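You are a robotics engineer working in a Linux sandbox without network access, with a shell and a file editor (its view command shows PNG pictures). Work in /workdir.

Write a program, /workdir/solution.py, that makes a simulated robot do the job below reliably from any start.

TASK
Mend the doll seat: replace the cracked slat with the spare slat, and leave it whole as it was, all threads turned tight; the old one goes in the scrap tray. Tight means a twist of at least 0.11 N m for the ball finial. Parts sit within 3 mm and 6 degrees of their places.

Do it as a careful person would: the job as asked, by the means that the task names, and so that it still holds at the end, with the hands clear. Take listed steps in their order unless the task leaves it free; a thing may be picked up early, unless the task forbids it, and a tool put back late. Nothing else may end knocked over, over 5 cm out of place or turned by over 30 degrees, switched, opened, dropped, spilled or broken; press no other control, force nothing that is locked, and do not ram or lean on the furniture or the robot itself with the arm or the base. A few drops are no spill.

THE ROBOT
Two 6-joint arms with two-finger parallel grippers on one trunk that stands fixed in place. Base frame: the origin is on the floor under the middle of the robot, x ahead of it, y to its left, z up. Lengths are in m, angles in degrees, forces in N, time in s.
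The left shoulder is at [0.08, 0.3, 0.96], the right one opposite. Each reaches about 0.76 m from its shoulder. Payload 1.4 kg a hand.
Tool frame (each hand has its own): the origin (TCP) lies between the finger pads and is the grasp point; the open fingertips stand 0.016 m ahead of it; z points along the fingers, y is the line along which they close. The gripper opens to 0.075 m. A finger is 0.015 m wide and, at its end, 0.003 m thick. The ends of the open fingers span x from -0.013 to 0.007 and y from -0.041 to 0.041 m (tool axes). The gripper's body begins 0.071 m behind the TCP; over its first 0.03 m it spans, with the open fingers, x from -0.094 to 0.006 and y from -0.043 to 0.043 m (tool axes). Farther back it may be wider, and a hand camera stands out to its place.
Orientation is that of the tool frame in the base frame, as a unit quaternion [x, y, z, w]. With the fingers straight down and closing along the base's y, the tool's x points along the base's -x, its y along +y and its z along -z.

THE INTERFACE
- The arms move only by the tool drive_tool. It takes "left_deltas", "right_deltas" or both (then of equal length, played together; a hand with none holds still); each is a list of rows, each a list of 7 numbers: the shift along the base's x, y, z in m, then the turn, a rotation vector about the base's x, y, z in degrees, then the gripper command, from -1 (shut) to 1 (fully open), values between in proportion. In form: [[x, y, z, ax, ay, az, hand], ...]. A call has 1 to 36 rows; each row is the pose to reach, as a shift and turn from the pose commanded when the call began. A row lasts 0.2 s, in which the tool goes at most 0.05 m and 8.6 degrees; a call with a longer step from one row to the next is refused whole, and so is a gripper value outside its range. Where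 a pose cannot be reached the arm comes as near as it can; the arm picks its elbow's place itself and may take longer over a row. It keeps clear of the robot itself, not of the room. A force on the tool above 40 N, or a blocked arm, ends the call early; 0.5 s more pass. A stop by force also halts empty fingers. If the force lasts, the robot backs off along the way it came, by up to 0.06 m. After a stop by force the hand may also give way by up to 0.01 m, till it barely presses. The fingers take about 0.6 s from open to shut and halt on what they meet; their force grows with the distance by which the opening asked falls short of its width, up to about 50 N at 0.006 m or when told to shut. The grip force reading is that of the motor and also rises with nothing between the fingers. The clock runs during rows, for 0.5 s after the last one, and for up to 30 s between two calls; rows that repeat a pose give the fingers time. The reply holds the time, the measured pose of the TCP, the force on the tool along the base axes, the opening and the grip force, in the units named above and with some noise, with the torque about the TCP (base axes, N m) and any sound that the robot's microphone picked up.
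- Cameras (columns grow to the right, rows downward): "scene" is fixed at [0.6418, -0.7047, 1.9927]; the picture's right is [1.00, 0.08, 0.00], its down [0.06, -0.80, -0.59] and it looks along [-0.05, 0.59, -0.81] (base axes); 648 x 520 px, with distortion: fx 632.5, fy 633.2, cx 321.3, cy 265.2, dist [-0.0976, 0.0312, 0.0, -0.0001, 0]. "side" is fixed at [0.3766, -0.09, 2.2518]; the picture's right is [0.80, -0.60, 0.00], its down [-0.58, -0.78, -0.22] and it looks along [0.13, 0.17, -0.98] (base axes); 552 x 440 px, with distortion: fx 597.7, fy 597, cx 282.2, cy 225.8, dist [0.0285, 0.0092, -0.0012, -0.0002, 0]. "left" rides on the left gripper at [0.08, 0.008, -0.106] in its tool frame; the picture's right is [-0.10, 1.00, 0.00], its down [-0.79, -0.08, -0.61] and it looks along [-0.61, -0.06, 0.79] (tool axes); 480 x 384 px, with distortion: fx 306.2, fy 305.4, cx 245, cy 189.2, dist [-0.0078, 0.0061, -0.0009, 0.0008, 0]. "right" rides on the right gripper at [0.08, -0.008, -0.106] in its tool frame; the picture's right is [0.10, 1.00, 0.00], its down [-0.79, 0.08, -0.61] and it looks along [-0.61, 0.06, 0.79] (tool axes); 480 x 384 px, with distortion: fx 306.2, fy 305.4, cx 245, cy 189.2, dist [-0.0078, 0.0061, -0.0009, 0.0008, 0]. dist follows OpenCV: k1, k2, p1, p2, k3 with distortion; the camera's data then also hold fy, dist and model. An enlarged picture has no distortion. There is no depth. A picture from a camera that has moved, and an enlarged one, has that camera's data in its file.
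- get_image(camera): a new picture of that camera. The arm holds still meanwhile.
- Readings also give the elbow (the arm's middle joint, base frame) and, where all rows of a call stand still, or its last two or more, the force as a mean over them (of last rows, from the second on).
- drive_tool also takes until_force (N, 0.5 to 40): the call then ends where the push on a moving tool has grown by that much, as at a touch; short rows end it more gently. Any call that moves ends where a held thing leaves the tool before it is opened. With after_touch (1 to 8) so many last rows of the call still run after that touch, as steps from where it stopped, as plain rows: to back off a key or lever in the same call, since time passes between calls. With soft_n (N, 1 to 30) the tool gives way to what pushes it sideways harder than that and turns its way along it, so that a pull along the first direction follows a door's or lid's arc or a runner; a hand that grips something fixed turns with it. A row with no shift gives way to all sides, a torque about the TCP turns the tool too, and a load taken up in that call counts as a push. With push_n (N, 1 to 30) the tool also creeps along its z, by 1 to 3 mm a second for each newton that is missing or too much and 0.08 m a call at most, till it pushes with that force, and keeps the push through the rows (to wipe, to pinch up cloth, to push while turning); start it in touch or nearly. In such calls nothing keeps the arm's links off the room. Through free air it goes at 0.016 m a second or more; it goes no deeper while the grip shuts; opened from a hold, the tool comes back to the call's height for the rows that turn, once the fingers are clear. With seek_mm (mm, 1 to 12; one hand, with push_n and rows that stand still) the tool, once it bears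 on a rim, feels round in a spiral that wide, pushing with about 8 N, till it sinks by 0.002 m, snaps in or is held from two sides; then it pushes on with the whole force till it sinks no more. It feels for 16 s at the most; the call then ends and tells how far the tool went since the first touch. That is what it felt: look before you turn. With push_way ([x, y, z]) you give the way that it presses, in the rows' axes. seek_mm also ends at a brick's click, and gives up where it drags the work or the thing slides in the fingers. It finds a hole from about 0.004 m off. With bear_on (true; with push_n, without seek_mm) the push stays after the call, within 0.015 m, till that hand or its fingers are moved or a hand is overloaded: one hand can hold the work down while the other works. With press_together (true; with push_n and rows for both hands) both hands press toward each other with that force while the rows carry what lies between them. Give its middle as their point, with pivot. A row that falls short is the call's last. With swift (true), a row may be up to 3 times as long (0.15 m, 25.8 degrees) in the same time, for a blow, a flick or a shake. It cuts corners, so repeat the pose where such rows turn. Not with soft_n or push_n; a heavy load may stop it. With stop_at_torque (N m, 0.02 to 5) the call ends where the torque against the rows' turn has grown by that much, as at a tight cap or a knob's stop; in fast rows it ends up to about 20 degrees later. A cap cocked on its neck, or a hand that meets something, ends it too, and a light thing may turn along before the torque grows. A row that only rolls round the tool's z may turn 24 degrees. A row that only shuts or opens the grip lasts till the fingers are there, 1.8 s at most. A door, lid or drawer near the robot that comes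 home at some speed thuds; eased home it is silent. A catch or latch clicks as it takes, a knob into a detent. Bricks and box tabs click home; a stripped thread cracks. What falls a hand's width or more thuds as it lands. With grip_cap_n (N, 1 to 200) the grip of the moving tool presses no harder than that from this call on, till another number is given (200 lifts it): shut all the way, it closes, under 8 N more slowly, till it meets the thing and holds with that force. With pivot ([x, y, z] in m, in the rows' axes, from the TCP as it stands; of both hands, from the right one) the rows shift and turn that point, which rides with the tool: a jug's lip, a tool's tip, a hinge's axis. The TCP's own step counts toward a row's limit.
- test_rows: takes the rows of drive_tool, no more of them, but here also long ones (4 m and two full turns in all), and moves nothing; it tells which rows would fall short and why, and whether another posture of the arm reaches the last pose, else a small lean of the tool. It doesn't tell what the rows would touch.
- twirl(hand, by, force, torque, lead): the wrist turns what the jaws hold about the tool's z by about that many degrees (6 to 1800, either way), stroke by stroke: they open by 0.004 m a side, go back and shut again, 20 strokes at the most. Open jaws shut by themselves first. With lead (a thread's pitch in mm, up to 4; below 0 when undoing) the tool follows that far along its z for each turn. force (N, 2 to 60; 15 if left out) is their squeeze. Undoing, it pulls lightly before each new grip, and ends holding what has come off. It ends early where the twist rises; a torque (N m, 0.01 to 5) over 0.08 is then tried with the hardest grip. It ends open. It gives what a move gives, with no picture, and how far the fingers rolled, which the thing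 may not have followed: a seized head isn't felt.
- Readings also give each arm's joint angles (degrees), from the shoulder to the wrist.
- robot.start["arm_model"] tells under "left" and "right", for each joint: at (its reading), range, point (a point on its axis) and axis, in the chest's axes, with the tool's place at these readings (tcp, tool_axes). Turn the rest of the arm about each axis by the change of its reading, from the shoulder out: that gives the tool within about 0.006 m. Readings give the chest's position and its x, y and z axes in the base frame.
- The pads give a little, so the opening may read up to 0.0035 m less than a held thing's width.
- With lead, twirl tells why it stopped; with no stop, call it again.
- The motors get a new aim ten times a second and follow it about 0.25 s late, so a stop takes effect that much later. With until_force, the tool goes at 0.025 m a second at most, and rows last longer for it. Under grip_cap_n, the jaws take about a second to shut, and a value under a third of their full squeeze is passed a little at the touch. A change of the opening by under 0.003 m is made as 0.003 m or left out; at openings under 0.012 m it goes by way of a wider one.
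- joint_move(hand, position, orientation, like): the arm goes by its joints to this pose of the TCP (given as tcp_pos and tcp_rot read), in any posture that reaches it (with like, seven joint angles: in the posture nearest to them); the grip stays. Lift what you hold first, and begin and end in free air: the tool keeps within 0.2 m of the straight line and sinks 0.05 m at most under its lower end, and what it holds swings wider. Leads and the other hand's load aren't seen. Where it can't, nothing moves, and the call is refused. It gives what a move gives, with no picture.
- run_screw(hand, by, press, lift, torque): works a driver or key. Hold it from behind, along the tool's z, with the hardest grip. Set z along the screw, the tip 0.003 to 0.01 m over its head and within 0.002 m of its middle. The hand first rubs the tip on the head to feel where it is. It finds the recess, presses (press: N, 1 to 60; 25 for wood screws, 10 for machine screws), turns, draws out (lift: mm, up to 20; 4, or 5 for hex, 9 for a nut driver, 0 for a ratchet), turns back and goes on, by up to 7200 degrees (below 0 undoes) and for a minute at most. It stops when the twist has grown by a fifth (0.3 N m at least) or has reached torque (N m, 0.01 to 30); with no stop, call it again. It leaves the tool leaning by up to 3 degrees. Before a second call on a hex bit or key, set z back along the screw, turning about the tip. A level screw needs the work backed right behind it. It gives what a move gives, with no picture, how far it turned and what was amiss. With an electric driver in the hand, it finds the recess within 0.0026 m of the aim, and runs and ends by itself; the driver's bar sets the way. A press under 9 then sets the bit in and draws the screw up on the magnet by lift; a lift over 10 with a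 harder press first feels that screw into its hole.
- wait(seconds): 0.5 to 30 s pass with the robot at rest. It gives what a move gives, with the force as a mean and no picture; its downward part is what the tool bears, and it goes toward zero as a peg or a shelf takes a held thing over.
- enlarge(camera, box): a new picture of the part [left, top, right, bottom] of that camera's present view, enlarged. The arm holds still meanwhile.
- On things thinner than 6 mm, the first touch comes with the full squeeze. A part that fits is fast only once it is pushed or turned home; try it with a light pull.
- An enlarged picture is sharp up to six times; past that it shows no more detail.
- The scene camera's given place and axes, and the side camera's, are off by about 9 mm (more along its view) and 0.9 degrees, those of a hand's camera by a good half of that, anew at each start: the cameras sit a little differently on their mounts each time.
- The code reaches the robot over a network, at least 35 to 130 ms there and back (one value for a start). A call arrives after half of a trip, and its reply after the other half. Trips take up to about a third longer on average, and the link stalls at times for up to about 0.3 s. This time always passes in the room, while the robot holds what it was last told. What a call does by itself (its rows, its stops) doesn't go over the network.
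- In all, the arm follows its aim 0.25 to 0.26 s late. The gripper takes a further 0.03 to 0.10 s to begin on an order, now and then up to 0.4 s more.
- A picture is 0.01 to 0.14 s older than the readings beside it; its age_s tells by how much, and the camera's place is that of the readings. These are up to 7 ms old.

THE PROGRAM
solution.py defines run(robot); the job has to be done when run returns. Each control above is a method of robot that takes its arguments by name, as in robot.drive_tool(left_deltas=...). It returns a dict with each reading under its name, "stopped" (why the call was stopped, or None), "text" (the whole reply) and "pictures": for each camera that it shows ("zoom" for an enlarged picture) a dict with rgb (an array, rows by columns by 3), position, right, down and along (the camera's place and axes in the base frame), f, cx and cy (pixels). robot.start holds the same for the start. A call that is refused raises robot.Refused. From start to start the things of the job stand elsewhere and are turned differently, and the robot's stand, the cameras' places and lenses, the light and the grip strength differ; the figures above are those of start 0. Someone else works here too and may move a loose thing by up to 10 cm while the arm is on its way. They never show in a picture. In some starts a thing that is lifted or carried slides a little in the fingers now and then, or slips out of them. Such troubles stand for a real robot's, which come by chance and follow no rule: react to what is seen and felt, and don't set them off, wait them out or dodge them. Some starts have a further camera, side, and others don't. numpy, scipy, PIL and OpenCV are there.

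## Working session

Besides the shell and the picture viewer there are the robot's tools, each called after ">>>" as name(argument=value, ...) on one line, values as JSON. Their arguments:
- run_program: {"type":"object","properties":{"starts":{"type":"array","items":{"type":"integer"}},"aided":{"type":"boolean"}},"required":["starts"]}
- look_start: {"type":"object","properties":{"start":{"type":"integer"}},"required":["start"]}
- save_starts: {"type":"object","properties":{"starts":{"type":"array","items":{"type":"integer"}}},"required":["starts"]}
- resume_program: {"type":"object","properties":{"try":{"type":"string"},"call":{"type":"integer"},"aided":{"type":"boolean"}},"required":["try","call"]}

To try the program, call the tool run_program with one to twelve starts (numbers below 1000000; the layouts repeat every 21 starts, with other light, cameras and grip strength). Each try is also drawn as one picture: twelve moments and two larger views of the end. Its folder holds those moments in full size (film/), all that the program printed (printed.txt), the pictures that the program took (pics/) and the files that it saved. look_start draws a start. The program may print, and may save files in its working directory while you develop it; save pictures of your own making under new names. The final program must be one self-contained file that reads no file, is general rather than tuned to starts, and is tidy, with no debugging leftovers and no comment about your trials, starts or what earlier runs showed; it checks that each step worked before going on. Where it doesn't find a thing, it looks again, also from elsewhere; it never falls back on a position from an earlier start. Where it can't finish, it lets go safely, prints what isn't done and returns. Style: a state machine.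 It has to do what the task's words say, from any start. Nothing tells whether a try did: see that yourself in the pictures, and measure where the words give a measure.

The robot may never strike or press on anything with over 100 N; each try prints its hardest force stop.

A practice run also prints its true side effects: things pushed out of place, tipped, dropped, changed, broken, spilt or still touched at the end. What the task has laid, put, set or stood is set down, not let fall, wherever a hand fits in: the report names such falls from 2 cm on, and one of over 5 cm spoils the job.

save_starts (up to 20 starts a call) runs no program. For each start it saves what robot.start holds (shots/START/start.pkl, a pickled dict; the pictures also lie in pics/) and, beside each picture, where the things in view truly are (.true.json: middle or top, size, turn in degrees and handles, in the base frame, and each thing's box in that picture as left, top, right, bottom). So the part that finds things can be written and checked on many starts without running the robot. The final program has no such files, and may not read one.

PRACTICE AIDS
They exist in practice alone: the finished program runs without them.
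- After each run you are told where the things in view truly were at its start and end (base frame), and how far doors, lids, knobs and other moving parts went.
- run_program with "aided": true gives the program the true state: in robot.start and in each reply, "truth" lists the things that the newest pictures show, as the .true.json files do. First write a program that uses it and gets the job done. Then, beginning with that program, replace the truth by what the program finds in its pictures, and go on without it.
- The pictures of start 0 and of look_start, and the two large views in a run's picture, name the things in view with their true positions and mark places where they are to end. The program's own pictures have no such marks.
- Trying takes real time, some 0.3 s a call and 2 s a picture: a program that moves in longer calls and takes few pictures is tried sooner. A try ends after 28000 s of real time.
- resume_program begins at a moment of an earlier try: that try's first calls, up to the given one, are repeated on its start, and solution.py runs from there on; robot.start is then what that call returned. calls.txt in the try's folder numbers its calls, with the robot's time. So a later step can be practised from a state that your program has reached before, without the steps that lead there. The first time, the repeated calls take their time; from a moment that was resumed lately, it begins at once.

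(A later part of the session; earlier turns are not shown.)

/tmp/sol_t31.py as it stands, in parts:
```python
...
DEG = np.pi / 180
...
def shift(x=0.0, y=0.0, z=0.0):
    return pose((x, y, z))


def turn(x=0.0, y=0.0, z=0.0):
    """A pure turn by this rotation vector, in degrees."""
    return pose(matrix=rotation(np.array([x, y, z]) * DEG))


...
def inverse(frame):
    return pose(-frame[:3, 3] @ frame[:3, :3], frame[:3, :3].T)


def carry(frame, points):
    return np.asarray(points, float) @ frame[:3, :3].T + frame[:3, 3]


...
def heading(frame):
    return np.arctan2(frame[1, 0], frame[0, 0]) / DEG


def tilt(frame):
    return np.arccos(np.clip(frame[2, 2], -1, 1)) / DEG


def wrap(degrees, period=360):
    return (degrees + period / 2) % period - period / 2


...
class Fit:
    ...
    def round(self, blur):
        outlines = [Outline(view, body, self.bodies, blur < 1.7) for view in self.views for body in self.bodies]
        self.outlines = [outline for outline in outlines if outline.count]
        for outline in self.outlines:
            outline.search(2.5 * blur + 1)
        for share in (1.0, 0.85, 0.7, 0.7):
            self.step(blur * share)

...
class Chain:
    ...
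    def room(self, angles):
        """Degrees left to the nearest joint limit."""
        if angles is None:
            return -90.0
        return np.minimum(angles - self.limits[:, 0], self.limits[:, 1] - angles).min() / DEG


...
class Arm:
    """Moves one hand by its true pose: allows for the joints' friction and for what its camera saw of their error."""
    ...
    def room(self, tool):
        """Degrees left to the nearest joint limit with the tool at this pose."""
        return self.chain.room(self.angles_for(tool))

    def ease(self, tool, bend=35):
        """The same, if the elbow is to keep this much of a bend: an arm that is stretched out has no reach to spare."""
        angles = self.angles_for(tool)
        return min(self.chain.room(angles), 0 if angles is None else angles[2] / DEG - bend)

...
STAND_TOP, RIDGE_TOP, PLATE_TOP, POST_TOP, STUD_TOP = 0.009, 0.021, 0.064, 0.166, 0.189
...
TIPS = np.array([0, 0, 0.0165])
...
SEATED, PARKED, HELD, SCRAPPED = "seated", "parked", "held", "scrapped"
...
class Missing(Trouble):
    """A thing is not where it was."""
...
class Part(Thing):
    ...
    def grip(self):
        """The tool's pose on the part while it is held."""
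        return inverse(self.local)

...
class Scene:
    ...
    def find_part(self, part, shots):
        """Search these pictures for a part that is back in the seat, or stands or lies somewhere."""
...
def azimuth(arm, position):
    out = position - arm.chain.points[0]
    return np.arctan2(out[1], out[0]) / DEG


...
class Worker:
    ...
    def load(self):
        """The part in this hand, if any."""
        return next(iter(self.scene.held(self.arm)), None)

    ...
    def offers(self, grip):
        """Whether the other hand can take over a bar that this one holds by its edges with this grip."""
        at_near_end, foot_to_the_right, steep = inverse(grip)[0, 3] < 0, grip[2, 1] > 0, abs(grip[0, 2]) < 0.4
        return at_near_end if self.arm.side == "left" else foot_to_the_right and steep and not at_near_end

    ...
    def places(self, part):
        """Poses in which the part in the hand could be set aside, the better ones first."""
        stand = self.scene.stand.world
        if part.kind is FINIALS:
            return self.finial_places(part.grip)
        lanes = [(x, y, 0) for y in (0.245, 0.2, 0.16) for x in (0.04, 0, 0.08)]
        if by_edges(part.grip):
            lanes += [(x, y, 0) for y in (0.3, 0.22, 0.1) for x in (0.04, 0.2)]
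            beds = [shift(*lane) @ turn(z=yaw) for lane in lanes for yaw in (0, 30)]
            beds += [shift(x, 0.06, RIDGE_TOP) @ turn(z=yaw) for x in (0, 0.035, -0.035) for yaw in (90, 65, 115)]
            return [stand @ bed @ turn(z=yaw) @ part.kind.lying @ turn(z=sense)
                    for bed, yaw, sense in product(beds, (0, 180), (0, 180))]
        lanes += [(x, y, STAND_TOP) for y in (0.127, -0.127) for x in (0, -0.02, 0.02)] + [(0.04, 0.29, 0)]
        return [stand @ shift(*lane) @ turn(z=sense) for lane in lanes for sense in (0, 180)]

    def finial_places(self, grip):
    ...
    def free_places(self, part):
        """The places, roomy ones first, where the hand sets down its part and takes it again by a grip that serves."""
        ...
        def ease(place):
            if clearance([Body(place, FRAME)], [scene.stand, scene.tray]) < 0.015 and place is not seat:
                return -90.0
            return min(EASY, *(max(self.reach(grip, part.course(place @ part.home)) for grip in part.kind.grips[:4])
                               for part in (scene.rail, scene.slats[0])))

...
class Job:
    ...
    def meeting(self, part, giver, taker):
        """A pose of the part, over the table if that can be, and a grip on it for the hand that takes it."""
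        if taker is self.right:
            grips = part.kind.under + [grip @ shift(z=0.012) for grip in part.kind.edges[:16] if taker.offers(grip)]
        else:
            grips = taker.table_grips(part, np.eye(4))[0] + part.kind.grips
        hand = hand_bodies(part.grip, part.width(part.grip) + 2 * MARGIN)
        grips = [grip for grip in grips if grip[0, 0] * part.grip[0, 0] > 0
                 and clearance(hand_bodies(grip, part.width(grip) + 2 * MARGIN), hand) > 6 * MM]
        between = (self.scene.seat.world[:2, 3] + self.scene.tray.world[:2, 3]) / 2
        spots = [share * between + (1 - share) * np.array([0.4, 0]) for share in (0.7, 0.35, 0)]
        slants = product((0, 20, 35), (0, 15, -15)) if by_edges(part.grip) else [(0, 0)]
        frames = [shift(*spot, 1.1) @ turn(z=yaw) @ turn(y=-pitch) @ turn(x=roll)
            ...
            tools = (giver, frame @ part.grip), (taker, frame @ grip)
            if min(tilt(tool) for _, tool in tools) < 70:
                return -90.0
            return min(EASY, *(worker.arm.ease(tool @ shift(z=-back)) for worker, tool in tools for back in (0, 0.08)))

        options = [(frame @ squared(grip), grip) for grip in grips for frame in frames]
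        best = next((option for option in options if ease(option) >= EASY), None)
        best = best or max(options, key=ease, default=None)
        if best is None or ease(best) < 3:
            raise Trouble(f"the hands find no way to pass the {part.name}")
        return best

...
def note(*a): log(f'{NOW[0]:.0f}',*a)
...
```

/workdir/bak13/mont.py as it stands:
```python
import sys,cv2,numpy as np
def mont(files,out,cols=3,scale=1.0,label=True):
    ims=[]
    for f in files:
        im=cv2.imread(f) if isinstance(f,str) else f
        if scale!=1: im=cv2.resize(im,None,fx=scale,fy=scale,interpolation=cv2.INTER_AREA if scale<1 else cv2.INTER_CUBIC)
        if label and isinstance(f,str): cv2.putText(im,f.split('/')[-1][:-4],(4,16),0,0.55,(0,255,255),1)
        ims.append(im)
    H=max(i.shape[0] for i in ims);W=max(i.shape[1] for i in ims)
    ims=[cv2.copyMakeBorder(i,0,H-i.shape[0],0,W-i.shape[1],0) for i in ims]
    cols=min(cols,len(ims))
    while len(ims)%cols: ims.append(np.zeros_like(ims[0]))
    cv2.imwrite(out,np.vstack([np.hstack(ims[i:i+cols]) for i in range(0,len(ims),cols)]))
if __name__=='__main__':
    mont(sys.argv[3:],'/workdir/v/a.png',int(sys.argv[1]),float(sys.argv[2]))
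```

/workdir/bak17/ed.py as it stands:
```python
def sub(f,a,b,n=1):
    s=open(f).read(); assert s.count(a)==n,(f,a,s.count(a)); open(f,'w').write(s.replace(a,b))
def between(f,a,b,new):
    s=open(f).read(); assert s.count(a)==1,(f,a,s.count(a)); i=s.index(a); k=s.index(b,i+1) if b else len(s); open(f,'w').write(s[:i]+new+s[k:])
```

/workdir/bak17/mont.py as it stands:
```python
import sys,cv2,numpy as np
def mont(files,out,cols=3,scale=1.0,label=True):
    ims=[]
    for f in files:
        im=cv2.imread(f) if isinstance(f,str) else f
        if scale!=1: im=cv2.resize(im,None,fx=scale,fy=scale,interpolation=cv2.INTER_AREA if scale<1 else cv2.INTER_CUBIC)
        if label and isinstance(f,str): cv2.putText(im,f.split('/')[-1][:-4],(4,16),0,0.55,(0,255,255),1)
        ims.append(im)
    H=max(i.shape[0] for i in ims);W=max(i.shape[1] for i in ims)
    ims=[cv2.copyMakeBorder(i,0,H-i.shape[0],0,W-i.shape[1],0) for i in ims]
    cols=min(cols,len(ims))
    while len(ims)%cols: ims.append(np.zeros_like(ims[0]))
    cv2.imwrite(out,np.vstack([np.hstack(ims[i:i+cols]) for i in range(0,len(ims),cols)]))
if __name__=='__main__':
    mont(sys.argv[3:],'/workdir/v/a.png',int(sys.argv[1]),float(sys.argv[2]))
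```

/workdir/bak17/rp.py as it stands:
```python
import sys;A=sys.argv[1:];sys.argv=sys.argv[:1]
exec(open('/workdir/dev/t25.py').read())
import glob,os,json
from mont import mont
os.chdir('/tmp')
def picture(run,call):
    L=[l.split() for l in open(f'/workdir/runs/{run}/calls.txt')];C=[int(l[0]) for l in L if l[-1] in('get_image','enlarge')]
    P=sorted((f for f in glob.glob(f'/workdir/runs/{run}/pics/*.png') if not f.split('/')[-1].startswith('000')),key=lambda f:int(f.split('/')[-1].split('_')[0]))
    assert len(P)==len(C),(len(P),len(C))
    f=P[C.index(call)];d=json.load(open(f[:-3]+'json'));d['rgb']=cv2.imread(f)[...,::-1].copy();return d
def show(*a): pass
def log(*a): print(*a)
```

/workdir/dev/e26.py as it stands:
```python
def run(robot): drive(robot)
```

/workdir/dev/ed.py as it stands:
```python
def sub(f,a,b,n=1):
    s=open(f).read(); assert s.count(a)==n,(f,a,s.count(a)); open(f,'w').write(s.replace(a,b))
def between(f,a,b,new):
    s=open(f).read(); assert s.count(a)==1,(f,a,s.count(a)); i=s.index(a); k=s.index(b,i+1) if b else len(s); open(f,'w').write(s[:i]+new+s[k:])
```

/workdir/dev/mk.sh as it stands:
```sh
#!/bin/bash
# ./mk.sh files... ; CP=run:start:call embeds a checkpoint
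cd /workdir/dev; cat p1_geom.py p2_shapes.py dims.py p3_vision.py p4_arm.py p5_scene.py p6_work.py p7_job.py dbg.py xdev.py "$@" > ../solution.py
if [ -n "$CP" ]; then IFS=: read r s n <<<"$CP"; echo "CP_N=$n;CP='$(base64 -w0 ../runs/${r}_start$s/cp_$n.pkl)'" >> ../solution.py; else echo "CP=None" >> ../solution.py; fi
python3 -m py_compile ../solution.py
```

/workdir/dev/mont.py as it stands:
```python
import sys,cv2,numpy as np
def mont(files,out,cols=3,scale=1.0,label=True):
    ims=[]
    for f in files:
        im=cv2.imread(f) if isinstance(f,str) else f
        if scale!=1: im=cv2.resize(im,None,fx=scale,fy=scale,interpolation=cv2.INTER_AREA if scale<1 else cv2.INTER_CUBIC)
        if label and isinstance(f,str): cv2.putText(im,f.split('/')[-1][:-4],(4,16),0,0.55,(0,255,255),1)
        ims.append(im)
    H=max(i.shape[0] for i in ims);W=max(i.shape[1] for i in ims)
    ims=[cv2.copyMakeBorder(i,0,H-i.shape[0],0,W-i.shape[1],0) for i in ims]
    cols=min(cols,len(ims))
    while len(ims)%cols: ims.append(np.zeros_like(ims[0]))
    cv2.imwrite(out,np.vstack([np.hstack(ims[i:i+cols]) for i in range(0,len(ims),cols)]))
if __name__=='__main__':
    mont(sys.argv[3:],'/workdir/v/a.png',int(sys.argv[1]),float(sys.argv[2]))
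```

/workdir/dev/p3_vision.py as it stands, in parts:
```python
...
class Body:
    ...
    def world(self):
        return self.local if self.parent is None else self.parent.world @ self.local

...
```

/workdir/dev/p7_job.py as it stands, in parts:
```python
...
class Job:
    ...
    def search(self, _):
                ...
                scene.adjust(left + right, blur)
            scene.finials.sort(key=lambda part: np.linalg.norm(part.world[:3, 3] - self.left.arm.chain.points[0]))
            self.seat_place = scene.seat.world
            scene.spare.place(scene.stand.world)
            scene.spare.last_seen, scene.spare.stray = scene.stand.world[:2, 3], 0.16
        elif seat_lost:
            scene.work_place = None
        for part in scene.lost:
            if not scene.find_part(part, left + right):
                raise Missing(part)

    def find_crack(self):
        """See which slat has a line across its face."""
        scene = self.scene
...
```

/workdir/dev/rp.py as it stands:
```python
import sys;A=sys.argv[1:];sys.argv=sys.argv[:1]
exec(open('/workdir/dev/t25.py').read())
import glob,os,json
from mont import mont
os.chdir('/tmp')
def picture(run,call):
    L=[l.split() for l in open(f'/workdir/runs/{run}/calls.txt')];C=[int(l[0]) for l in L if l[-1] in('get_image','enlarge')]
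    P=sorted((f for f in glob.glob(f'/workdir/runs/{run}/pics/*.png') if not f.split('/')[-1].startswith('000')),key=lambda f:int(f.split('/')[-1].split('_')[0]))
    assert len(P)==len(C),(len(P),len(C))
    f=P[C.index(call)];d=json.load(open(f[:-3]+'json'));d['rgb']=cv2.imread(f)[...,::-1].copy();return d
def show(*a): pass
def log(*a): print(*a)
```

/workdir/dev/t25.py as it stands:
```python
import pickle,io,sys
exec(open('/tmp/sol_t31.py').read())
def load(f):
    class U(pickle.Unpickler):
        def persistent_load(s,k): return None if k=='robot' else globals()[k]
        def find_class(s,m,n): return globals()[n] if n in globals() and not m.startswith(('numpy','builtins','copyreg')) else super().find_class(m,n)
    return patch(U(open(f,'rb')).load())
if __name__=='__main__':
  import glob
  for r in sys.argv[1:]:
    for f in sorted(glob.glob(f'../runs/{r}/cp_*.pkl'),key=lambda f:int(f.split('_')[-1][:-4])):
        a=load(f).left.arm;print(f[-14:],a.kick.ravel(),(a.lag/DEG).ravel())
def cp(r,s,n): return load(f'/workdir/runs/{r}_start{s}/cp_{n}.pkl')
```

```bash
cd /workdir/dev; python3 - <<'E'
from ed import *
sub('p7_job.py','''            if not scene.find_part(part, left + right):
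                raise Missing(part)
''','''            if not scene.find_part(part, left + right):
                raise Missing(part)
            if np.linalg.norm(part.world[:2, 3] - part.last_seen) > 0.03:   # a new place: the best grip comes first
                del self.failures[self.fetch, part]
''')
E
grep -E "^## cp" ../runs/073_start81/log.txt | tail -16 | head -8;  grep -E "^## cp" ../runs/073_start84/log.txt | tail -16 | head -5; grep -A32 "910 fetch by" ../runs/073_start81/log.txt | cut -c1-170; for s in 80 86; do grep -B14 -A3 "not between" ../runs/073_start$s/log.txt | cut -c1-170; done
```

```text
## cp 433 park middle slat t=804.3
## cp 437 recover  t=812.0
## cp 446 search middle slat t=826.8
## cp 499 shots t=909.6
## cp 499 fetch middle slat t=909.6
## cp 526 hand_over middle slat t=966.8
## cp 526 recover  t=966.8
## cp 531 hand_over middle slat t=980.8
## cp 519 shots t=939.0
## cp 519 remove cracked slat t=939.0
## cp 544 hand_over cracked slat t=999.2
## cp 579 scrap cracked slat t=1041.1
## cp 596 fetch spare slat t=1094.3
910 fetch by left [  32.    -16.58   14.59    0.   -140.87  112.05]
      look#504 [-0.5 -0.8 -0.5 -1.9  1.2 -1.2] seat [370. 140.] 21 stand:94/95 middle:45/46 topsla:33/45 toprai:60/61 rightf:15/16 spares:9/9
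      look#506 [-0.6 -0.8 -0.2 -2.3  0.9 -1. ] seat [370. 140.] 21 stand:102/102 middle:106/112 topsla:25/25 toprai:30/34 rightf:28/31
950 align [ 5.75  0.54 -3.7  -0.58  0.61  0.56]
      look#508 [-0.7 -0.9 -0.5 -2.6  0.5 -1.1] seat [370. 140.] 21 stand:88/90 middle:88/89 topsla:14/14 toprai:31/32 rightf:27/30
951 align [-5.25  1.77 -4.46  0.73  1.28 -0.33]
      look#510 [-0.5 -0.9 -0.5 -2.7  0.5 -1.1] seat [370. 140.] 21 stand:90/96 middle:95/109 topsla:22/24 toprai:31/33 rightf:28/32
953 align [-2.4  -0.48  0.67 -0.47 -0.88 -0.02]
      look#512 [-0.5 -1.  -0.4 -2.9 -0.3 -0.8] seat [370. 140.] 21 stand:101/105 middle:113/126 topsla:7/8 toprai:33/36 rightf:25/33
955 align [ 3.18  0.61  2.08 -0.56  0.04  0.3 ]
      look#519 [-0.1 -1.1 -0.4 -3.  -0.4 -0.6] seat [370. 140.] 21 stand:102/108 middle:122/127 topsla:6/10 toprai:31/33 rightf:29/36
961 align [ 0.21  0.09  0.24 -0.72  1.13 -0.06]
      look#522 [-1.1 -1.2 -0.6 -2.9 -1.6 -1.2] seat [370. 140.] 21 stand:85/87 middle:66/71 topsla:14/16 toprai:40/43 rightf:28/31 leftfi:5/8
      look#526 [-0.9 -1.1 -1.1 -2.3 -1.5 -1.1] seat [370. 140.] 21 stand:136/136 middle:189/294 topsla:29/29 toprai:35/38 rightf:21/29 leftfi:8/10
## cp 526 hand_over middle slat t=966.8
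TROUBLE 966.8 hand_over Trouble('the hands find no way to pass the middle slat') ['hand_over', 'meeting']
## cp 526 recover  t=966.8
## cp 531 hand_over middle slat t=980.8
TROUBLE 980.8 hand_over Trouble('the hands find no way to pass the middle slat') ['hand_over', 'meeting']
## cp 531 recover  t=980.8
## cp 536 hand_over middle slat t=992.0
TROUBLE 992.0 hand_over Trouble('the hands find no way to pass the middle slat') ['hand_over', 'meeting']
## cp 536 recover  t=992.0
## cp 541 hand_over middle slat t=1002.9
TROUBLE 1002.9 hand_over Trouble('the hands find no way to pass the middle slat') ['hand_over', 'meeting']
## cp 541 recover  t=1002.9
## cp 546 hand_over middle slat t=1014.0
TROUBLE 1014.0 hand_over Trouble('the hands find no way to pass the middle slat') ['hand_over', 'meeting']
## cp 546 recover  t=1014.0
TROUBLE 1032.4 park Trouble('there is no room for the middle slat') ['park']
1047 sink 4.6 of 7.1
1049 sink 4.9 of 7.1
1050 sink 1.7 of 7.1
      look#656 [-0.3 -0.7  0.6  3.1 -1.3  0.2] seat [491. 327.] -62 seat:134/144 stand:57/58 middle:31/33 topsla:8/10 spares:70/78
1164 align [ 1.56  0.13 -5.44 -0.21  0.7   0.29]
      look#658 [-0.3 -0.8  0.8  3.4 -1.   0.4] seat [492. 328.] -62 seat:186/195 stand:57/59 middle:17/19 rightf:5/6 spares:82/89
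1166 align [ 1.05 -0.59  1.29 -0.08 -0.35 -0.78]
      look#665 [-0.3 -0.8  0.9  3.4 -1.   0.4] seat [492. 328.] -62 seat:186/190 stand:58/58 middle:18/19 spares:82/90
1172 align [-0.38 -0.48  1.16 -0.07  0.64  0.  ]
      look#668 [-0.3 -0.9  0.9  3.5 -1.   0.3] seat [493. 328.] -62 seat:141/147 stand:50/52 middle:10/10 rightf:15/18 spares:63/69
      look#672 [-0.3 -0.9  0.9  3.4 -1.   0.3] seat [493. 328.] -62 seat:205/219 stand:89/92 middle:66/71 rightf:11/14 spares:210/254
## cp 672 hand_over spare slat t=1178.2
      look#677 [-0.3 -0.9  0.9  3.4 -1.   0.3] seat [493. 328.] -62 spares:227/280
      look#681 [ 0.4  0.5 -0.4 -0.8  1.8  1.7] seat [493. 328.] -62 spares:35/35
      look#683 [ 0.3  0.5 -0.3 -0.9  1.8  1.7] seat [493. 328.] -62 spares:62/62
      look#685 [ 0.3  0.4 -0.3 -0.9  1.7  1.7] seat [493. 328.] -62 spares:56/56
1200 align [-0.51  0.5   1.8   0.13 -0.81 -0.37]
TROUBLE 1202.3 hand_over Missing('the spare slat is not between the fingers') ['hand_over', 'take_over', 'clasp']
## cp 686 recover  t=1202.3
## cp 691 hand_over spare slat t=1213.2
      look#696 [-0.3 -0.9  0.9  3.4 -1.   0.3] seat [493. 328.] -62 spares:231/299
      look#700 [ 0.2  0.3 -0.  -0.9  1.6  1.7] seat [500. 325.] -60 seat:23/25 spares:35/36
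      look#702 [ 0.1  0.3  0.3 -1.2  1.5  1.6] seat [501. 328.] -59 seat:10/11 spares:67/67
      look#704 [ 0.1  0.3  0.3 -1.1  1.5  1.6] seat [501. 328.] -59 seat:12/13 spares:57/57
1228 align [ 0.35 -0.9  -0.98 -0.1  -0.06 -0.52]
TROUBLE 1230.2 hand_over Missing('the spare slat is not between the fingers') ['hand_over', 'take_over', 'clasp']
## cp 705 recover  t=1230.2
## cp 710 hand_over spare slat t=1240.7
      look#715 [-0.3 -0.9  0.9  3.4 -1.   0.3] seat [501. 328.] -59 spares:223/302
      look#577 [-1.2 -0.2  0.4  2.3 -2.1 -2.5] seat [514. 275.] -10 stand:58/59 middle:87/89 topsla:23/24 toprai:52/52 rightf:39/40 leftfi:41/41 spares:4/4
1040 align [-0.69  0.42 -6.54  0.77 -0.63 -0.59]
      look#579 [-1.2 -0.1  0.4  2.4 -1.9 -2.5] seat [514. 275.] -10 stand:44/44 middle:97/98 topsla:13/15 toprai:45/45 rightf:49/49 leftfi:24/26
1042 align [ 0.88  1.37 -1.4   0.34  0.11  0.47]
      look#586 [-1.  -0.1  0.4  2.3 -1.9 -2.6] seat [514. 275.] -10 stand:44/44 middle:96/97 topsla:16/18 toprai:45/45 rightf:50/50 leftfi:30/32
1048 align [-0.5  -0.55  0.23 -0.19  0.23  0.13]
      look#589 [-0.9 -0.2  0.3  2.3 -1.8 -2.6] seat [514. 275.] -10 stand:48/48 middle:51/52 topsla:2/2 toprai:57/59 rightf:48/50 leftfi:26/28
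      look#593 [-1.  -0.2  0.4  2.1 -1.9 -2.6] seat [514. 275.] -10 stand:101/108 middle:200/246 topsla:29/31 toprai:63/64 rightf:76/78 leftfi:31/34 spares:4/4
## cp 593 hand_over middle slat t=1054.5
      look#598 [-1.  -0.2  0.4  2.1 -1.9 -2.6] seat [514. 275.] -10 middle:199/253
      look#602 [-0.5  0.5  0.5 -1.7 -1.2  1.9] seat [527. 271.] -13 seat:34/35 middle:53/53
      look#604 [-0.7  0.3  1.  -1.9 -1.4  1.9] seat [529. 274.] -11 seat:23/24 middle:68/68
      look#606 [-0.7  0.3  1.1 -1.9 -1.4  1.9] seat [530. 275.] -10 seat:16/17 middle:87/89
1078 align [-0.65 -1.38 -2.06 -0.09 -0.05  0.16]
TROUBLE 1083.0 hand_over Missing('the middle slat is not between the fingers') ['hand_over', 'take_over', 'clasp']
## cp 607 recover  t=1083.0
## cp 612 hand_over middle slat t=1093.7
      look#617 [-1.  -0.2  0.4  2.1 -1.9 -2.6] seat [530. 275.] -10 middle:200/253
```

```bash
cd /workdir/dev; ./mk.sh e26.py; cp ../solution.py /tmp/sol_t31.py; cp final.py ../solution.py; cat fm.py; cat > t86.py <<'E'
exec(open('/workdir/dev/rp.py').read())
for r,n in (('073_start80',672),('073_start80',710),('073_start86',593),('073_start86',612),('073_start81',526)):
    j=load(f'/workdir/runs/{r}/cp_{n}.pkl');p=j.left.load
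    print(r,n,'held tips',(carry(p.grip,TIPS)*1e3).round(1),'z',p.grip[:3,2].round(2),'y',p.grip[:3,1].round(2))
    try:
        f,g=j.meeting(p,j.left,j.right);print('   taker tips',(carry(g,TIPS)*1e3).round(1),'z',g[:3,2].round(2),'y',g[:3,1].round(2))
    except Trouble as e: print(e)
E
python3 t86.py; python3 - <<'E'
import cv2,sys
sys.path.insert(0,'/workdir/dev')
from mont import mont
I=[cv2.imread(f'/workdir/runs/073_start{s}/f{n:04d}.jpg')[:,:480] for s,n in ((80,677),(80,683),(80,685),(80,704),(86,598),(86,604),(86,606),(81,526))]
mont(I,'/workdir/v/a.png',4)
E
```

```text
# fm.py run cols frames...  (first 480 px of each frame unless suffixed +)
import sys,cv2,glob;sys.path.insert(0,'/workdir/dev')
from mont import mont
ims=[]
for n in sys.argv[3:]:
    im=cv2.imread(f'/workdir/runs/{sys.argv[1]}/f{int(n.strip("+")):04d}.jpg')
    for k in range(im.shape[1]//480 if n.endswith('+') else 1):
        i=im[:,480*k:480*k+480].copy();cv2.putText(i,n,(4,16),0,.55,(0,255,255),1);ims.append(i)
mont(ims,'/workdir/v/a.png',int(sys.argv[2]))
073_start80 672 held tips [28.6  5.8 17.9] z [-0.24  0.97 -0.02] y [ 0.   -0.02 -1.  ]
   taker tips [-41.1 -11.1  18.3] z [-0.26 -0.97 -0.  ] y [-0. -0.  1.]
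073_start80 710 held tips [31.   2.5 18. ] z [-0.22  0.98 -0.  ] y [ 0.01 -0.   -1.  ]
   taker tips [-41.1 -11.1  18.3] z [-0.26 -0.97 -0.  ] y [-0. -0.  1.]
073_start86 593 held tips [31.7  0.4 18. ] z [-0.27  0.96 -0.  ] y [-0. -0. -1.]
   taker tips [-41.1 -11.1  18.3] z [-0.26 -0.97 -0.  ] y [-0. -0.  1.]
073_start86 612 held tips [31.2 -0.4 19.6] z [-0.26  0.97 -0.  ] y [ 0.03  0.01 -1.  ]
   taker tips [-41.1 -11.1  18.3] z [-0.26 -0.97 -0.  ] y [-0. -0.  1.]
073_start81 526 held tips [32.7  2.5 17.4] z [0.14 0.98 0.15] y [-0.08  0.16 -0.98]
the hands find no way to pass the middle slat
```

View /workdir/v/a.png

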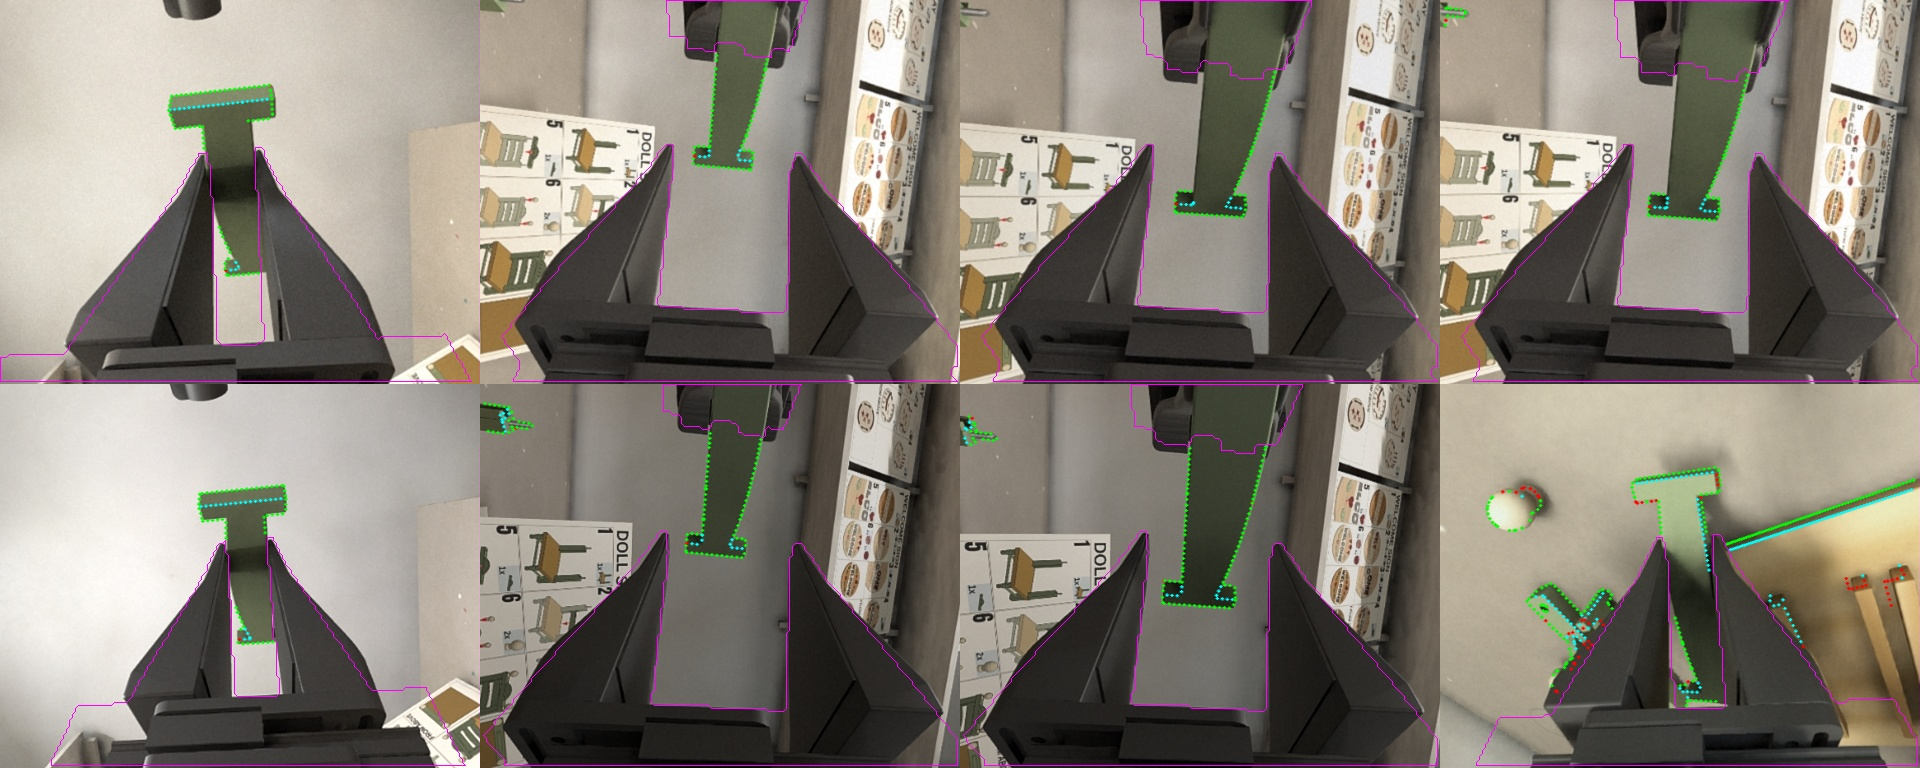

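```bash
cd /workdir/dev; python3 - <<'E'
from ed import *
sub('p7_job.py','''            grips = part.kind.under + [grip @ shift(z=0.012) for grip in part.kind.edges[:16] if taker.offers(grip)]
''','''            edges = [grip @ shift(0.007, 0, 0.011) for grip in part.kind.edges[:16] if taker.offers(grip)]
            grips = part.kind.under + edges
''')
sub('p7_job.py','''        if best is None or ease(best) < 3:
''','''        note("meeting", len(grips), best and ease(best))  # dev
        if best is None or ease(best) < 3:
''')
E
./mk.sh e26.py; cp ../solution.py /tmp/sol_t31.py; cp final.py ../solution.py; python3 t86.py; cat t73.py; cat t72.py
```

```text
073_start80 672 held tips [28.6  5.8 17.9] z [-0.24  0.97 -0.02] y [ 0.   -0.02 -1.  ]
0 meeting 4 10
   taker tips [-34.1 -11.9  18.3] z [-0.26 -0.97 -0.  ] y [-0. -0.  1.]
073_start80 710 held tips [31.   2.5 18. ] z [-0.22  0.98 -0.  ] y [ 0.01 -0.   -1.  ]
0 meeting 4 10
   taker tips [-34.1 -11.9  18.3] z [-0.26 -0.97 -0.  ] y [-0. -0.  1.]
073_start86 593 held tips [31.7  0.4 18. ] z [-0.27  0.96 -0.  ] y [-0. -0. -1.]
0 meeting 4 10
   taker tips [-34.1 -11.9  18.3] z [-0.26 -0.97 -0.  ] y [-0. -0.  1.]
073_start86 612 held tips [31.2 -0.4 19.6] z [-0.26  0.97 -0.  ] y [ 0.03  0.01 -1.  ]
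0 meeting 4 10
   taker tips [-34.1 -11.9  18.3] z [-0.26 -0.97 -0.  ] y [-0. -0.  1.]
073_start81 526 held tips [32.7  2.5 17.4] z [0.14 0.98 0.15] y [-0.08  0.16 -0.98]
0 meeting 2 -3.5897308522329183
the hands find no way to pass the middle slat
exec(open('t31.py').read().split("def play")[0])
j=world(2,0);sc=j.scene
for p in (sc.slats[1],sc.rail):
  for giver,taker in ((j.left,j.right),(j.right,j.left)):
    for g in [g for g in p.kind.edges[:32] if giver.offers(g)][::2]+(p.kind.grips if giver is j.left else p.kind.under)[::2]:
        p.place(inverse(g),giver.arm.body);p.status=HELD;t0=time.time()
        try: fr,u=j.meeting(p,giver,taker);r=(fr[:3,3].round(2),fr[:3,0].round(2),fr[:3,2].round(2),by_edges(u),(u[:3,3]*1e3).round(),[round(w.arm.ease(fr@t@shift(z=-b))) for w,t in((giver,g),(taker,u)) for b in (0,.08)])
        except Trouble as e: r='none',
        print(p.name[-4:],giver.arm.side,round(g[2,1]),round(np.degrees(np.arcsin(-g[0,2]*np.sign(g[0,0])))),*r,round(time.time()-t0,1))
import sys,pickle,time
src=open('t31.py').read().split("def play")[0]
exec(src)
import io,contextlib
def recover(j): j.upset=False
Job.recover=recover
def drop(i):
    """a job with one bar lying where a slip might leave it"""
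    rng=np.random.default_rng(i);j=world(i%21,0);sc=j.scene;when=rng.integers(0,8);k=0
    while (st:=j.next_step()):
        p=j.left.load
        if p and p.kind is not FINIALS:
            if k==when:
                a=p.world[:2,3]
                b={'park':carry(sc.stand.world,[.04,.22,0])[:2],'fit':sc.seat.world[:2,3],'hand_over':(sc.seat.world[:2,3]+sc.tray.world[:2,3])/2}[st[0].__name__]
                for _ in range(199):
                    c=a*(u:=rng.random())+(1-u)*b+rng.normal(0,.04,2)
                    F=on_table(*c,heading(p.world)+rng.normal(0,40)+180*rng.integers(2))@p.kind.lying
                    if sc.on_stand(F): F=raised(F,RIDGE_TOP+.0032)
                    if clearance([Body(F,p.shape)],[t for t in sc.things if t is not p])>.003 and clearance([Body(F,p.shape)],[Body(sc.seat.world,[block((-82,82),(-131,13),(0,60),WOOD)])])>0: break
                p.place(raised(F,-.003*sc.on_stand(F)));sc.put_aside(p);return j,p
            k+=1
        st[0](*st[1:])
def describe(j,p):
    sc=j.scene;c=p.world[:2,3];o=min((t for t in sc.things if t is not p),key=lambda t:clearance([p],[t],.1))
    return f"{p.name} r={np.hypot(c[0]-.06,c[1]-.3):.2f} seat{(carry(inverse(sc.seat.world),p.world[:3,3])[:2]*1e3).round()} {wrap(heading(p.world)-heading(sc.seat.world),180):.0f} near {o.name} {1e3*clearance([p],[o],.1):.0f}"
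if __name__=='__main__':
    for i in (range(int(sys.argv[1]),int(sys.argv[2])) if ',' not in sys.argv[1] else eval(sys.argv[1])):
        j,p=drop(i);d=describe(j,p);seq=[];out=io.StringIO()
        with contextlib.redirect_stdout(out):
            while (st:=j.next_step()) and j.failures[st]<MOST_FAILURES and j.visits[st]<MOST_VISITS:
                if st[0].__name__!='recover': seq.append(short(st)+('R' if j.right.load else ''))
                j.perform(st)
        print(i,st is None,d,'|',' '.join(seq[:6]),'|',set(out.getvalue().splitlines()) or '',flush=True)
```

```bash
cd /workdir/dev; cat > t87.py <<'E'
exec(open('/workdir/dev/rp.py').read())
def permits(arm,tools):
    sg=1 if arm.side=='left' else -1
    return all(arm.room(t)>2 and np.hypot(t[0,3]-.06,t[1,3]-.3*sg)>(.157 if sg*azimuth(arm,t[:3,3])<35 else .225) for t in tools)
Arm.permits=permits
j=load('/workdir/runs/073_start81/cp_526.pkl');p=j.left.load;giver,taker=j.left,j.right
def squared(grip):
    sense = turn(z=180 * (grip[0, 0] > 0))
    leftward = (sense @ (grip - p.grip))[:3, 2]
    return turn(x=-np.arctan2(leftward[2], leftward[1]) / DEG) @ sense
g0=[g for g in p.kind.edges[:16] if taker.offers(g)][0]
for lean in (-15,-7,0,7,15):
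    g=g0@shift(.007,0,.011)@turn(y=lean);R=[]
    for x,y,z,yaw,pitch,roll in product((.3,.4,.5),(0,),(1.1,1.2),(0,15,-15,-30),(0,20,35,50),(0,15,-15)):
        F=shift(x,y,z)@turn(z=yaw)@turn(y=-pitch)@turn(x=roll)@squared(g)
        R.append((round(min(w.arm.ease(F@t@shift(z=-b)) for w,t in((giver,p.grip),(taker,g)) for b in(0,.08))),x,z,yaw,pitch,roll,round(min(tilt(F@p.grip),tilt(F@g)))))
    print(lean,g[:3,2].round(2),sorted(R)[::-1][:4])
for r,n in (('073_start81',526),('073_start84',None)):
    if n is None: n=[int(l.split()[2]) for l in open(f'/workdir/runs/{r}/log.txt') if l.startswith('## cp') and 'park spare' in l][0]
    j=load(f'/workdir/runs/{r}/cp_{n}.pkl');p=j.left.load;sc=j.scene;L=inverse(sc.stand.world)
    print(n,[(t.name,(carry(L,t.world[:3,3])[:2]*1e3).round().tolist(),round(wrap(heading(L@t.world),180))) for t in sc.things if t.status==PARKED])
    print([((L@pl)[:3,3]*1e3).round().tolist() for pl in j.left.free_places(p)])
E
python3 t87.py
```

```text
-15 [ 0.5   0.87 -0.  ] [(-90, 0.5, 1.2, 15, 50, 15, 44), (-90, 0.5, 1.2, 15, 50, 0, 35), (-90, 0.5, 1.2, 15, 50, -15, 26), (-90, 0.5, 1.2, 15, 35, 15, 44)]
-7 [ 0.37  0.93 -0.  ] [(-90, 0.5, 1.2, 15, 50, 15, 39), (-90, 0.5, 1.2, 15, 50, 0, 32), (-90, 0.5, 1.2, 15, 50, -15, 28), (-90, 0.5, 1.2, 15, 35, 15, 33)]
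0 [ 0.26  0.97 -0.  ] [(-90, 0.5, 1.2, 15, 50, 15, 39), (-90, 0.5, 1.2, 15, 50, 0, 35), (-90, 0.5, 1.2, 15, 50, -15, 36), (-90, 0.5, 1.2, 15, 35, 15, 27)]
7 [ 0.14  0.99 -0.  ] [(-55, 0.4, 1.2, 0, 0, 0, 9), (-57, 0.4, 1.2, -15, 0, 0, 9), (-62, 0.4, 1.1, 0, 0, 0, 9), (-63, 0.4, 1.1, -15, 0, 0, 9)]
15 [ 0.  1. -0.] [(-55, 0.4, 1.2, 0, 0, 0, 8), (-56, 0.4, 1.2, -15, 0, 0, 8), (-60, 0.4, 1.1, 0, 0, 0, 8), (-63, 0.4, 1.1, -15, 0, 0, 8)]
526 [('seat', [222.0, 2.0], 69), ('slat stand', [0.0, 0.0], 0), ('scrap tray', [561.0, 3.0], -6), ('top slat', [43.0, 205.0], 1), ('top rail', [45.0, 254.0], 3), ('right finial', [190.0, 207.0], 20), ('left finial', [36.0, 308.0], 28), ('spare slat', [-1.0, -30.0], 0)]
[]
621 [('seat', [185.0, 197.0], -79), ('slat stand', [-0.0, 0.0], 0), ('scrap tray', [613.0, 201.0], 22), ('middle slat', [74.0, 177.0], 29), ('top slat', [42.0, 206.0], -1), ('top rail', [44.0, 249.0], -1), ('right finial', [-16.0, 318.0], -72), ('left finial', [43.0, 312.0], 47)]
[]
```

```bash
cd /workdir/dev; python3 - <<'E'
from ed import *
sub('t87.py',"if taker.offers(g)][0]","if taker.offers(g) and g[0,0]*p.grip[0,0]>0][0]")
sub('p6_work.py','''        return [stand @ shift(*lane) @ turn(z=sense) for lane in lanes for sense in (0, 180)]
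''','''        if self.scene.leeway:
            lanes += [(x, y, STAND_TOP) for y in (0.06, 0, -0.06) for x in (0, 0.035)] + [(0.2, 0.3, 0)]
        return [stand @ shift(*lane) @ turn(z=sense) for lane in lanes for sense in (0, 180)]
''')
E
./mk.sh e26.py; cp ../solution.py /tmp/sol_t31.py; cp final.py ../solution.py; python3 t87.py
```

```text
-15 [-0.5  -0.87 -0.  ] [(16, 0.3, 1.2, 15, 0, 0, 86), (16, 0.3, 1.1, 15, 0, 0, 86), (14, 0.4, 1.2, 15, 0, 0, 86), (14, 0.4, 1.1, 15, 0, 0, 86)]
-7 [-0.37 -0.93 -0.  ] [(12, 0.3, 1.2, 15, 0, 0, 86), (12, 0.3, 1.1, 15, 0, 0, 86), (10, 0.4, 1.2, 15, 0, 0, 86), (10, 0.4, 1.1, 15, 0, 0, 86)]
0 [-0.26 -0.97 -0.  ] [(3, 0.3, 1.2, 15, 0, 0, 86), (3, 0.3, 1.1, 15, 0, 0, 86), (-2, 0.3, 1.2, 0, 20, 0, 81), (-2, 0.3, 1.1, 0, 20, 0, 81)]
7 [-0.14 -0.99 -0.  ] [(3, 0.3, 1.1, 0, 50, 0, 81), (-2, 0.3, 1.2, 0, 20, 0, 83), (-2, 0.3, 1.1, 0, 20, 0, 83), (-4, 0.4, 1.2, 0, 20, 0, 83)]
15 [-0. -1. -0.] [(3, 0.3, 1.1, 0, 50, 0, 87), (-2, 0.3, 1.2, 0, 20, 0, 86), (-2, 0.3, 1.1, 0, 20, 0, 86), (-5, 0.3, 1.1, 0, 0, 0, 86)]
526 [('seat', [222.0, 2.0], 69), ('slat stand', [0.0, 0.0], 0), ('scrap tray', [561.0, 3.0], -6), ('top slat', [43.0, 205.0], 1), ('top rail', [45.0, 254.0], 3), ('right finial', [190.0, 207.0], 20), ('left finial', [36.0, 308.0], 28), ('spare slat', [-1.0, -30.0], 0)]
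[]
621 [('seat', [185.0, 197.0], -79), ('slat stand', [-0.0, 0.0], 0), ('scrap tray', [613.0, 201.0], 22), ('middle slat', [74.0, 177.0], 29), ('top slat', [42.0, 206.0], -1), ('top rail', [44.0, 249.0], -1), ('right finial', [-16.0, 318.0], -72), ('left finial', [43.0, 312.0], 47)]
[]
```

```bash
cd /workdir/dev; python3 - <<'E'
from ed import *
sub('p6_work.py','''        if self.scene.leeway:
            lanes += [(x, y, STAND_TOP) for y in (0.06, 0, -0.06) for x in (0, 0.035)] + [(0.2, 0.3, 0)]
''','''        lanes += [(x, y, STAND_TOP) for y in (0.06, 0, -0.06) for x in (0, 0.035)] + [(0.2, 0.3, 0)]
''')
sub('p7_job.py','''            edges = [grip @ shift(0.007, 0, 0.011) for grip in part.kind.edges[:16] if taker.offers(grip)]
            grips = part.kind.under + edges
''','''            edges = [grip @ shift(0.007, 0, 0.011) for grip in part.kind.edges[:16] if taker.offers(grip)]
            grips = part.kind.under + edges + [grip @ turn(y=-12) for grip in edges[:2]]
''')
E
./mk.sh e26.py; cp ../solution.py /tmp/sol_t31.py; cp final.py ../solution.py; python3 t87.py | tail -1; python3 t86.py | tail -3;  (timeout 500 python3 t54.py 0 > /tmp/a0.txt 2>&1 &) ; timeout 500 python3 t54.py 1 > /tmp/a1.txt 2>&1; sleep 10; cat /tmp/a0.txt /tmp/a1.txt | cut -c1-200
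```

```text
[[-0.0, 60.0, 9.0], [-0.0, 60.0, 9.0], [35.0, 60.0, 9.0], [35.0, 60.0, 9.0], [-0.0, 0.0, 9.0], [35.0, 0.0, 9.0], [35.0, 0.0, 9.0]]
073_start81 526 held tips [32.7  2.5 17.4] z [0.14 0.98 0.15] y [-0.08  0.16 -0.98]
0 meeting 3 10
   taker tips [-37.3 -10.7  18.3] z [-0.45 -0.89 -0.  ] y [-0. -0.  1.]
0 True 29 rf[-20, 310]r25 lf[40, 310]r71 tr[40, 245]r34 ts[40, 200]r35 ms[40, 160]r36 ss[0, 127]r39 
2 True 27 rf[180, 190]r23 lf[180, 250]r64 tr[40, 245]r28 ts[40, 200]r33 ms[40, 160]r33 
4 True 29 rf[180, 190]r39 lf[40, 310]r62 tr[40, 245]r50 ts[40, 200]r53 ms[40, 160]r44 ss[0, 127]r49 
6 True 27 rf[180, 190]r26 lf[180, 250]r65 tr[40, 245]r26 ts[40, 200]r25 ms[40, 160]r25 
8 True 29 rf[180, 190]r33 lf[180, 250]r41 tr[40, 245]r44 ts[40, 200]r46 ms[40, 160]r48 ss[0, 127]r56 
10 True 29 rf[180, 190]r34 lf[180, 250]r71 tr[40, 245]r35 ts[40, 200]r35 ms[40, 160]r36 ss[0, 127]r51 
12 True 27 rf[90, 60]r60 lf[180, 190]r66 tr[40, 200]r30 ts[40, 160]r35 ms[0, 127]r30 
14 True 27 rf[180, 190]r41 lf[180, 250]r61 tr[40, 245]r32 ts[40, 200]r36 ms[40, 160]r37 
16 True 29 rf[180, 190]r33 lf[40, 310]r70 tr[40, 245]r50 ts[40, 200]r53 ms[40, 160]r51 ss[0, 127]r56 
18 True 29 rf[180, 190]r37 lf[40, 310]r29 tr[40, 245]r47 ts[40, 200]r49 ms[40, 160]r48 ss[0, 127]r53 
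20 True 27 rf[90, 60]r58 lf[180, 190]r61 tr[40, 245]r28 ts[40, 200]r40 ms[40, 160]r46 
1 True 29 rf[180, 190]r50 lf[40, 310]r62 tr[40, 245]r54 ts[40, 200]r57 ms[40, 160]r50 ss[0, 127]r54 
3 True 27 rf[180, 190]r24 lf[40, 310]r64 tr[40, 245]r44 ts[40, 200]r53 ms[40, 160]r59 
5 True 29 rf[180, 190]r35 lf[180, 250]r43 tr[40, 245]r41 ts[40, 200]r43 ms[40, 160]r45 ss[0, 127]r55 
7 True 29 rf[180, 190]r38 lf[180, 250]r64 tr[40, 245]r37 ts[40, 200]r38 ms[40, 160]r39 ss[0, 127]r51 
9 True 29 rf[180, 190]r40 lf[40, 310]r58 tr[40, 245]r52 ts[40, 200]r50 ms[40, 160]r41 ss[0, 127]r49 
11 True 27 rf[180, 190]r34 lf[180, 250]r70 tr[40, 245]r33 ts[40, 200]r34 ms[40, 160]r35 
13 True 29 rf[180, 250]r27 lf[40, 310]r72 tr[40, 245]r40 ts[40, 200]r42 ms[40, 160]r43 ss[0, 127]r27 
15 True 27 rf[-20, 310]r23 lf[180, 190]r19 tr[40, 245]r43 ts[40, 200]r51 ms[40, 160]r53 
17 True 30 rf[90, 60]r51 lf[180, 250]r54 tr[40, 245]r30 ts[40, 200]r29 ms[40, 160]r30 ss[-20, 127]r39 
19 True 29 rf[90, 0]r32 lf[110, 310]r61 tr[40, 245]r23 ts[40, 200]r23 ms[40, 160]r22 ss[0, 127]r49 
```

```bash
cd /workdir/dev; for f in e31 e32 e33 e34 e35 e36; do echo "## $f"; head -c 900 $f.py; done
```

```text
## e31
def run(robot):
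    j=restore(robot);w=j.left;arm=w.arm;scene=j.scene;part=w.load;JOB[0]=j;home=w.home_for(part)
    for trial in range(TRIALS):
        try:
            log('TRIAL',trial)
            w.perch(part,home)
            arm.move(raised(arm.tool, 0.012), speed=0.02)
            w.look(blur=12.0);tr(j.link,'finial','frame')
        except Trouble as e: log('TROUBLE',e);print(e);break
## e32
def run(robot):
    j=restore(robot);w=j.left;arm=w.arm;scene=j.scene;part=w.load;JOB[0]=j;home=w.home_for(part)
    def probe(tag):
        log(tag,(arm.tool[:3,3]*1e3).round(),'lag',arm.lag[:,1]/DEG,'ahead',(arm.aim-arm.motors())/DEG,'mm/deg',arm.forward(arm.joints())[1][2,1]*DEG*1e3)
        m0=arm.motors();aim=m0+arm.lag.mean(0);aim[1]=m0[1]
        for sg,n in ((1,9),(-1,16),(1,14)):
            out=[]
            for k in range(n):
                aim=aim+np.eye(6)[1]*sg*0.45*DEG;arm.send([aim]*2);m=arm.motors()
                out.append('%.2f/%.2f/%.0f'%((aim-m)[1]/DEG,(m-m0)[1]/DEG,arm.reading('force')[2]))
            log('  ',sg,' '.join(out),(m-m0)/DEG)
        arm.relax()
    w.travel(lambda: w.tool_for(part, raised(scene.seat.world@home,0.05)), scene.seat)
    probe('far')
    w.rest();probe('rest')
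## e33
def run(robot):
    j=restore(robot);link=j.link;w=j.left;arm=w.arm;k=[0]
    orig=link.call
    def peek(tag):
        r=link.robot.get_image(camera='scene');k[0]+=1
        log('PEEK',tag,NOW[0],(arm.tool[:3,3]*1e3).round(),round(tilt(arm.tool)),[(*(np.array(t['centre'])*1e3).round().astype(int).tolist(),t['yaw'],t['tilt']) for t in r['truth'] if 'finial' in t['name']])
        szoom(link,f'z{k[0]:02d}',np.array([.63,.51,.76]),90)
    def call(name,**a):
        if name=='drive_tool' and 'left_deltas' in a and len(a['left_deltas'])>3:
            pass
        r=orig(name,**a)
        if name=='drive_tool': peek(len(a.get('left_deltas',[])))
        return r
    link.call=call
    move=arm.move
    def slow(*goals,speed=.1,**o):
        P=arm.plan(goals,speed)
        for i in range(0,len(P),3): arm.go(P[i:i+3])
    arm.move=slow
    peek('begin')
    try: j.fetch(j.scene.finials[1])
  ## e34
def run(robot):
    j=restore(robot);rb=j.link.robot;rb.n=472;JOB[0]=j
    j.link.readings=robot.start;w=j.left;a=w.arm;a.grip=-1.0;a.anchor()
    w.focus=j.scene.seat;w.look(blur=12.0);w.hold(j.cracked);checkpoint(j)
## e35
def run(robot):
    j=restore(robot);JOB[0]=j;w=j.left;a=w.arm;orig=Scene.apart;j.link.readings=robot.start;a.anchor()
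    def first(s,part,fit):
        Scene.apart=orig;return part.home
    Scene.apart=first
    try:
        w.draw_out(j.cracked)
        p=j.cracked;home=max(p.homes, key=lambda frame: frame[:3, 0] @ j.scene.on_seat(p)[:3, 0])
        w.enter(p,home)
        og=Worker.glide
        def stall(*x): Worker.glide=og
        Worker.glide=stall
        w.slide_home(p,home)
    except Trouble as e: print(e)
## e36
def run(robot):
    j=Job(Wrap(robot));JOB[0]=j
    j.perform((j.search,None));j.perform((j.find_crack,))
    old=Arm.shoot
    def shoot(self,box=None):
        s=old(self,box)
        if box is None:
            checkpoint(j,'look');pickle.dump((s.angles,s.opening,dict(s.picture),j.link.robot.truth),open(f'look_{j.link.robot.n}.pkl','wb'))
        return s
    Arm.shoot=shoot
    sp=j.scene.spare;w=j.left
    gs=[g for g in sp.kind.grips if w.lifts(sp,g,sp.world)]
    for g in gs[:2]:
        try:
            note('grip',mmdeg(gap(fingers_down(),g)));w.close_on(sp,g);note('ok',w.arm.opening)
        except Trouble as t: log('TROUBLE',t)
        w.arm.set_opening(0.026);w.arm.move(raised(w.arm.tool,0.04));w.rest()
```

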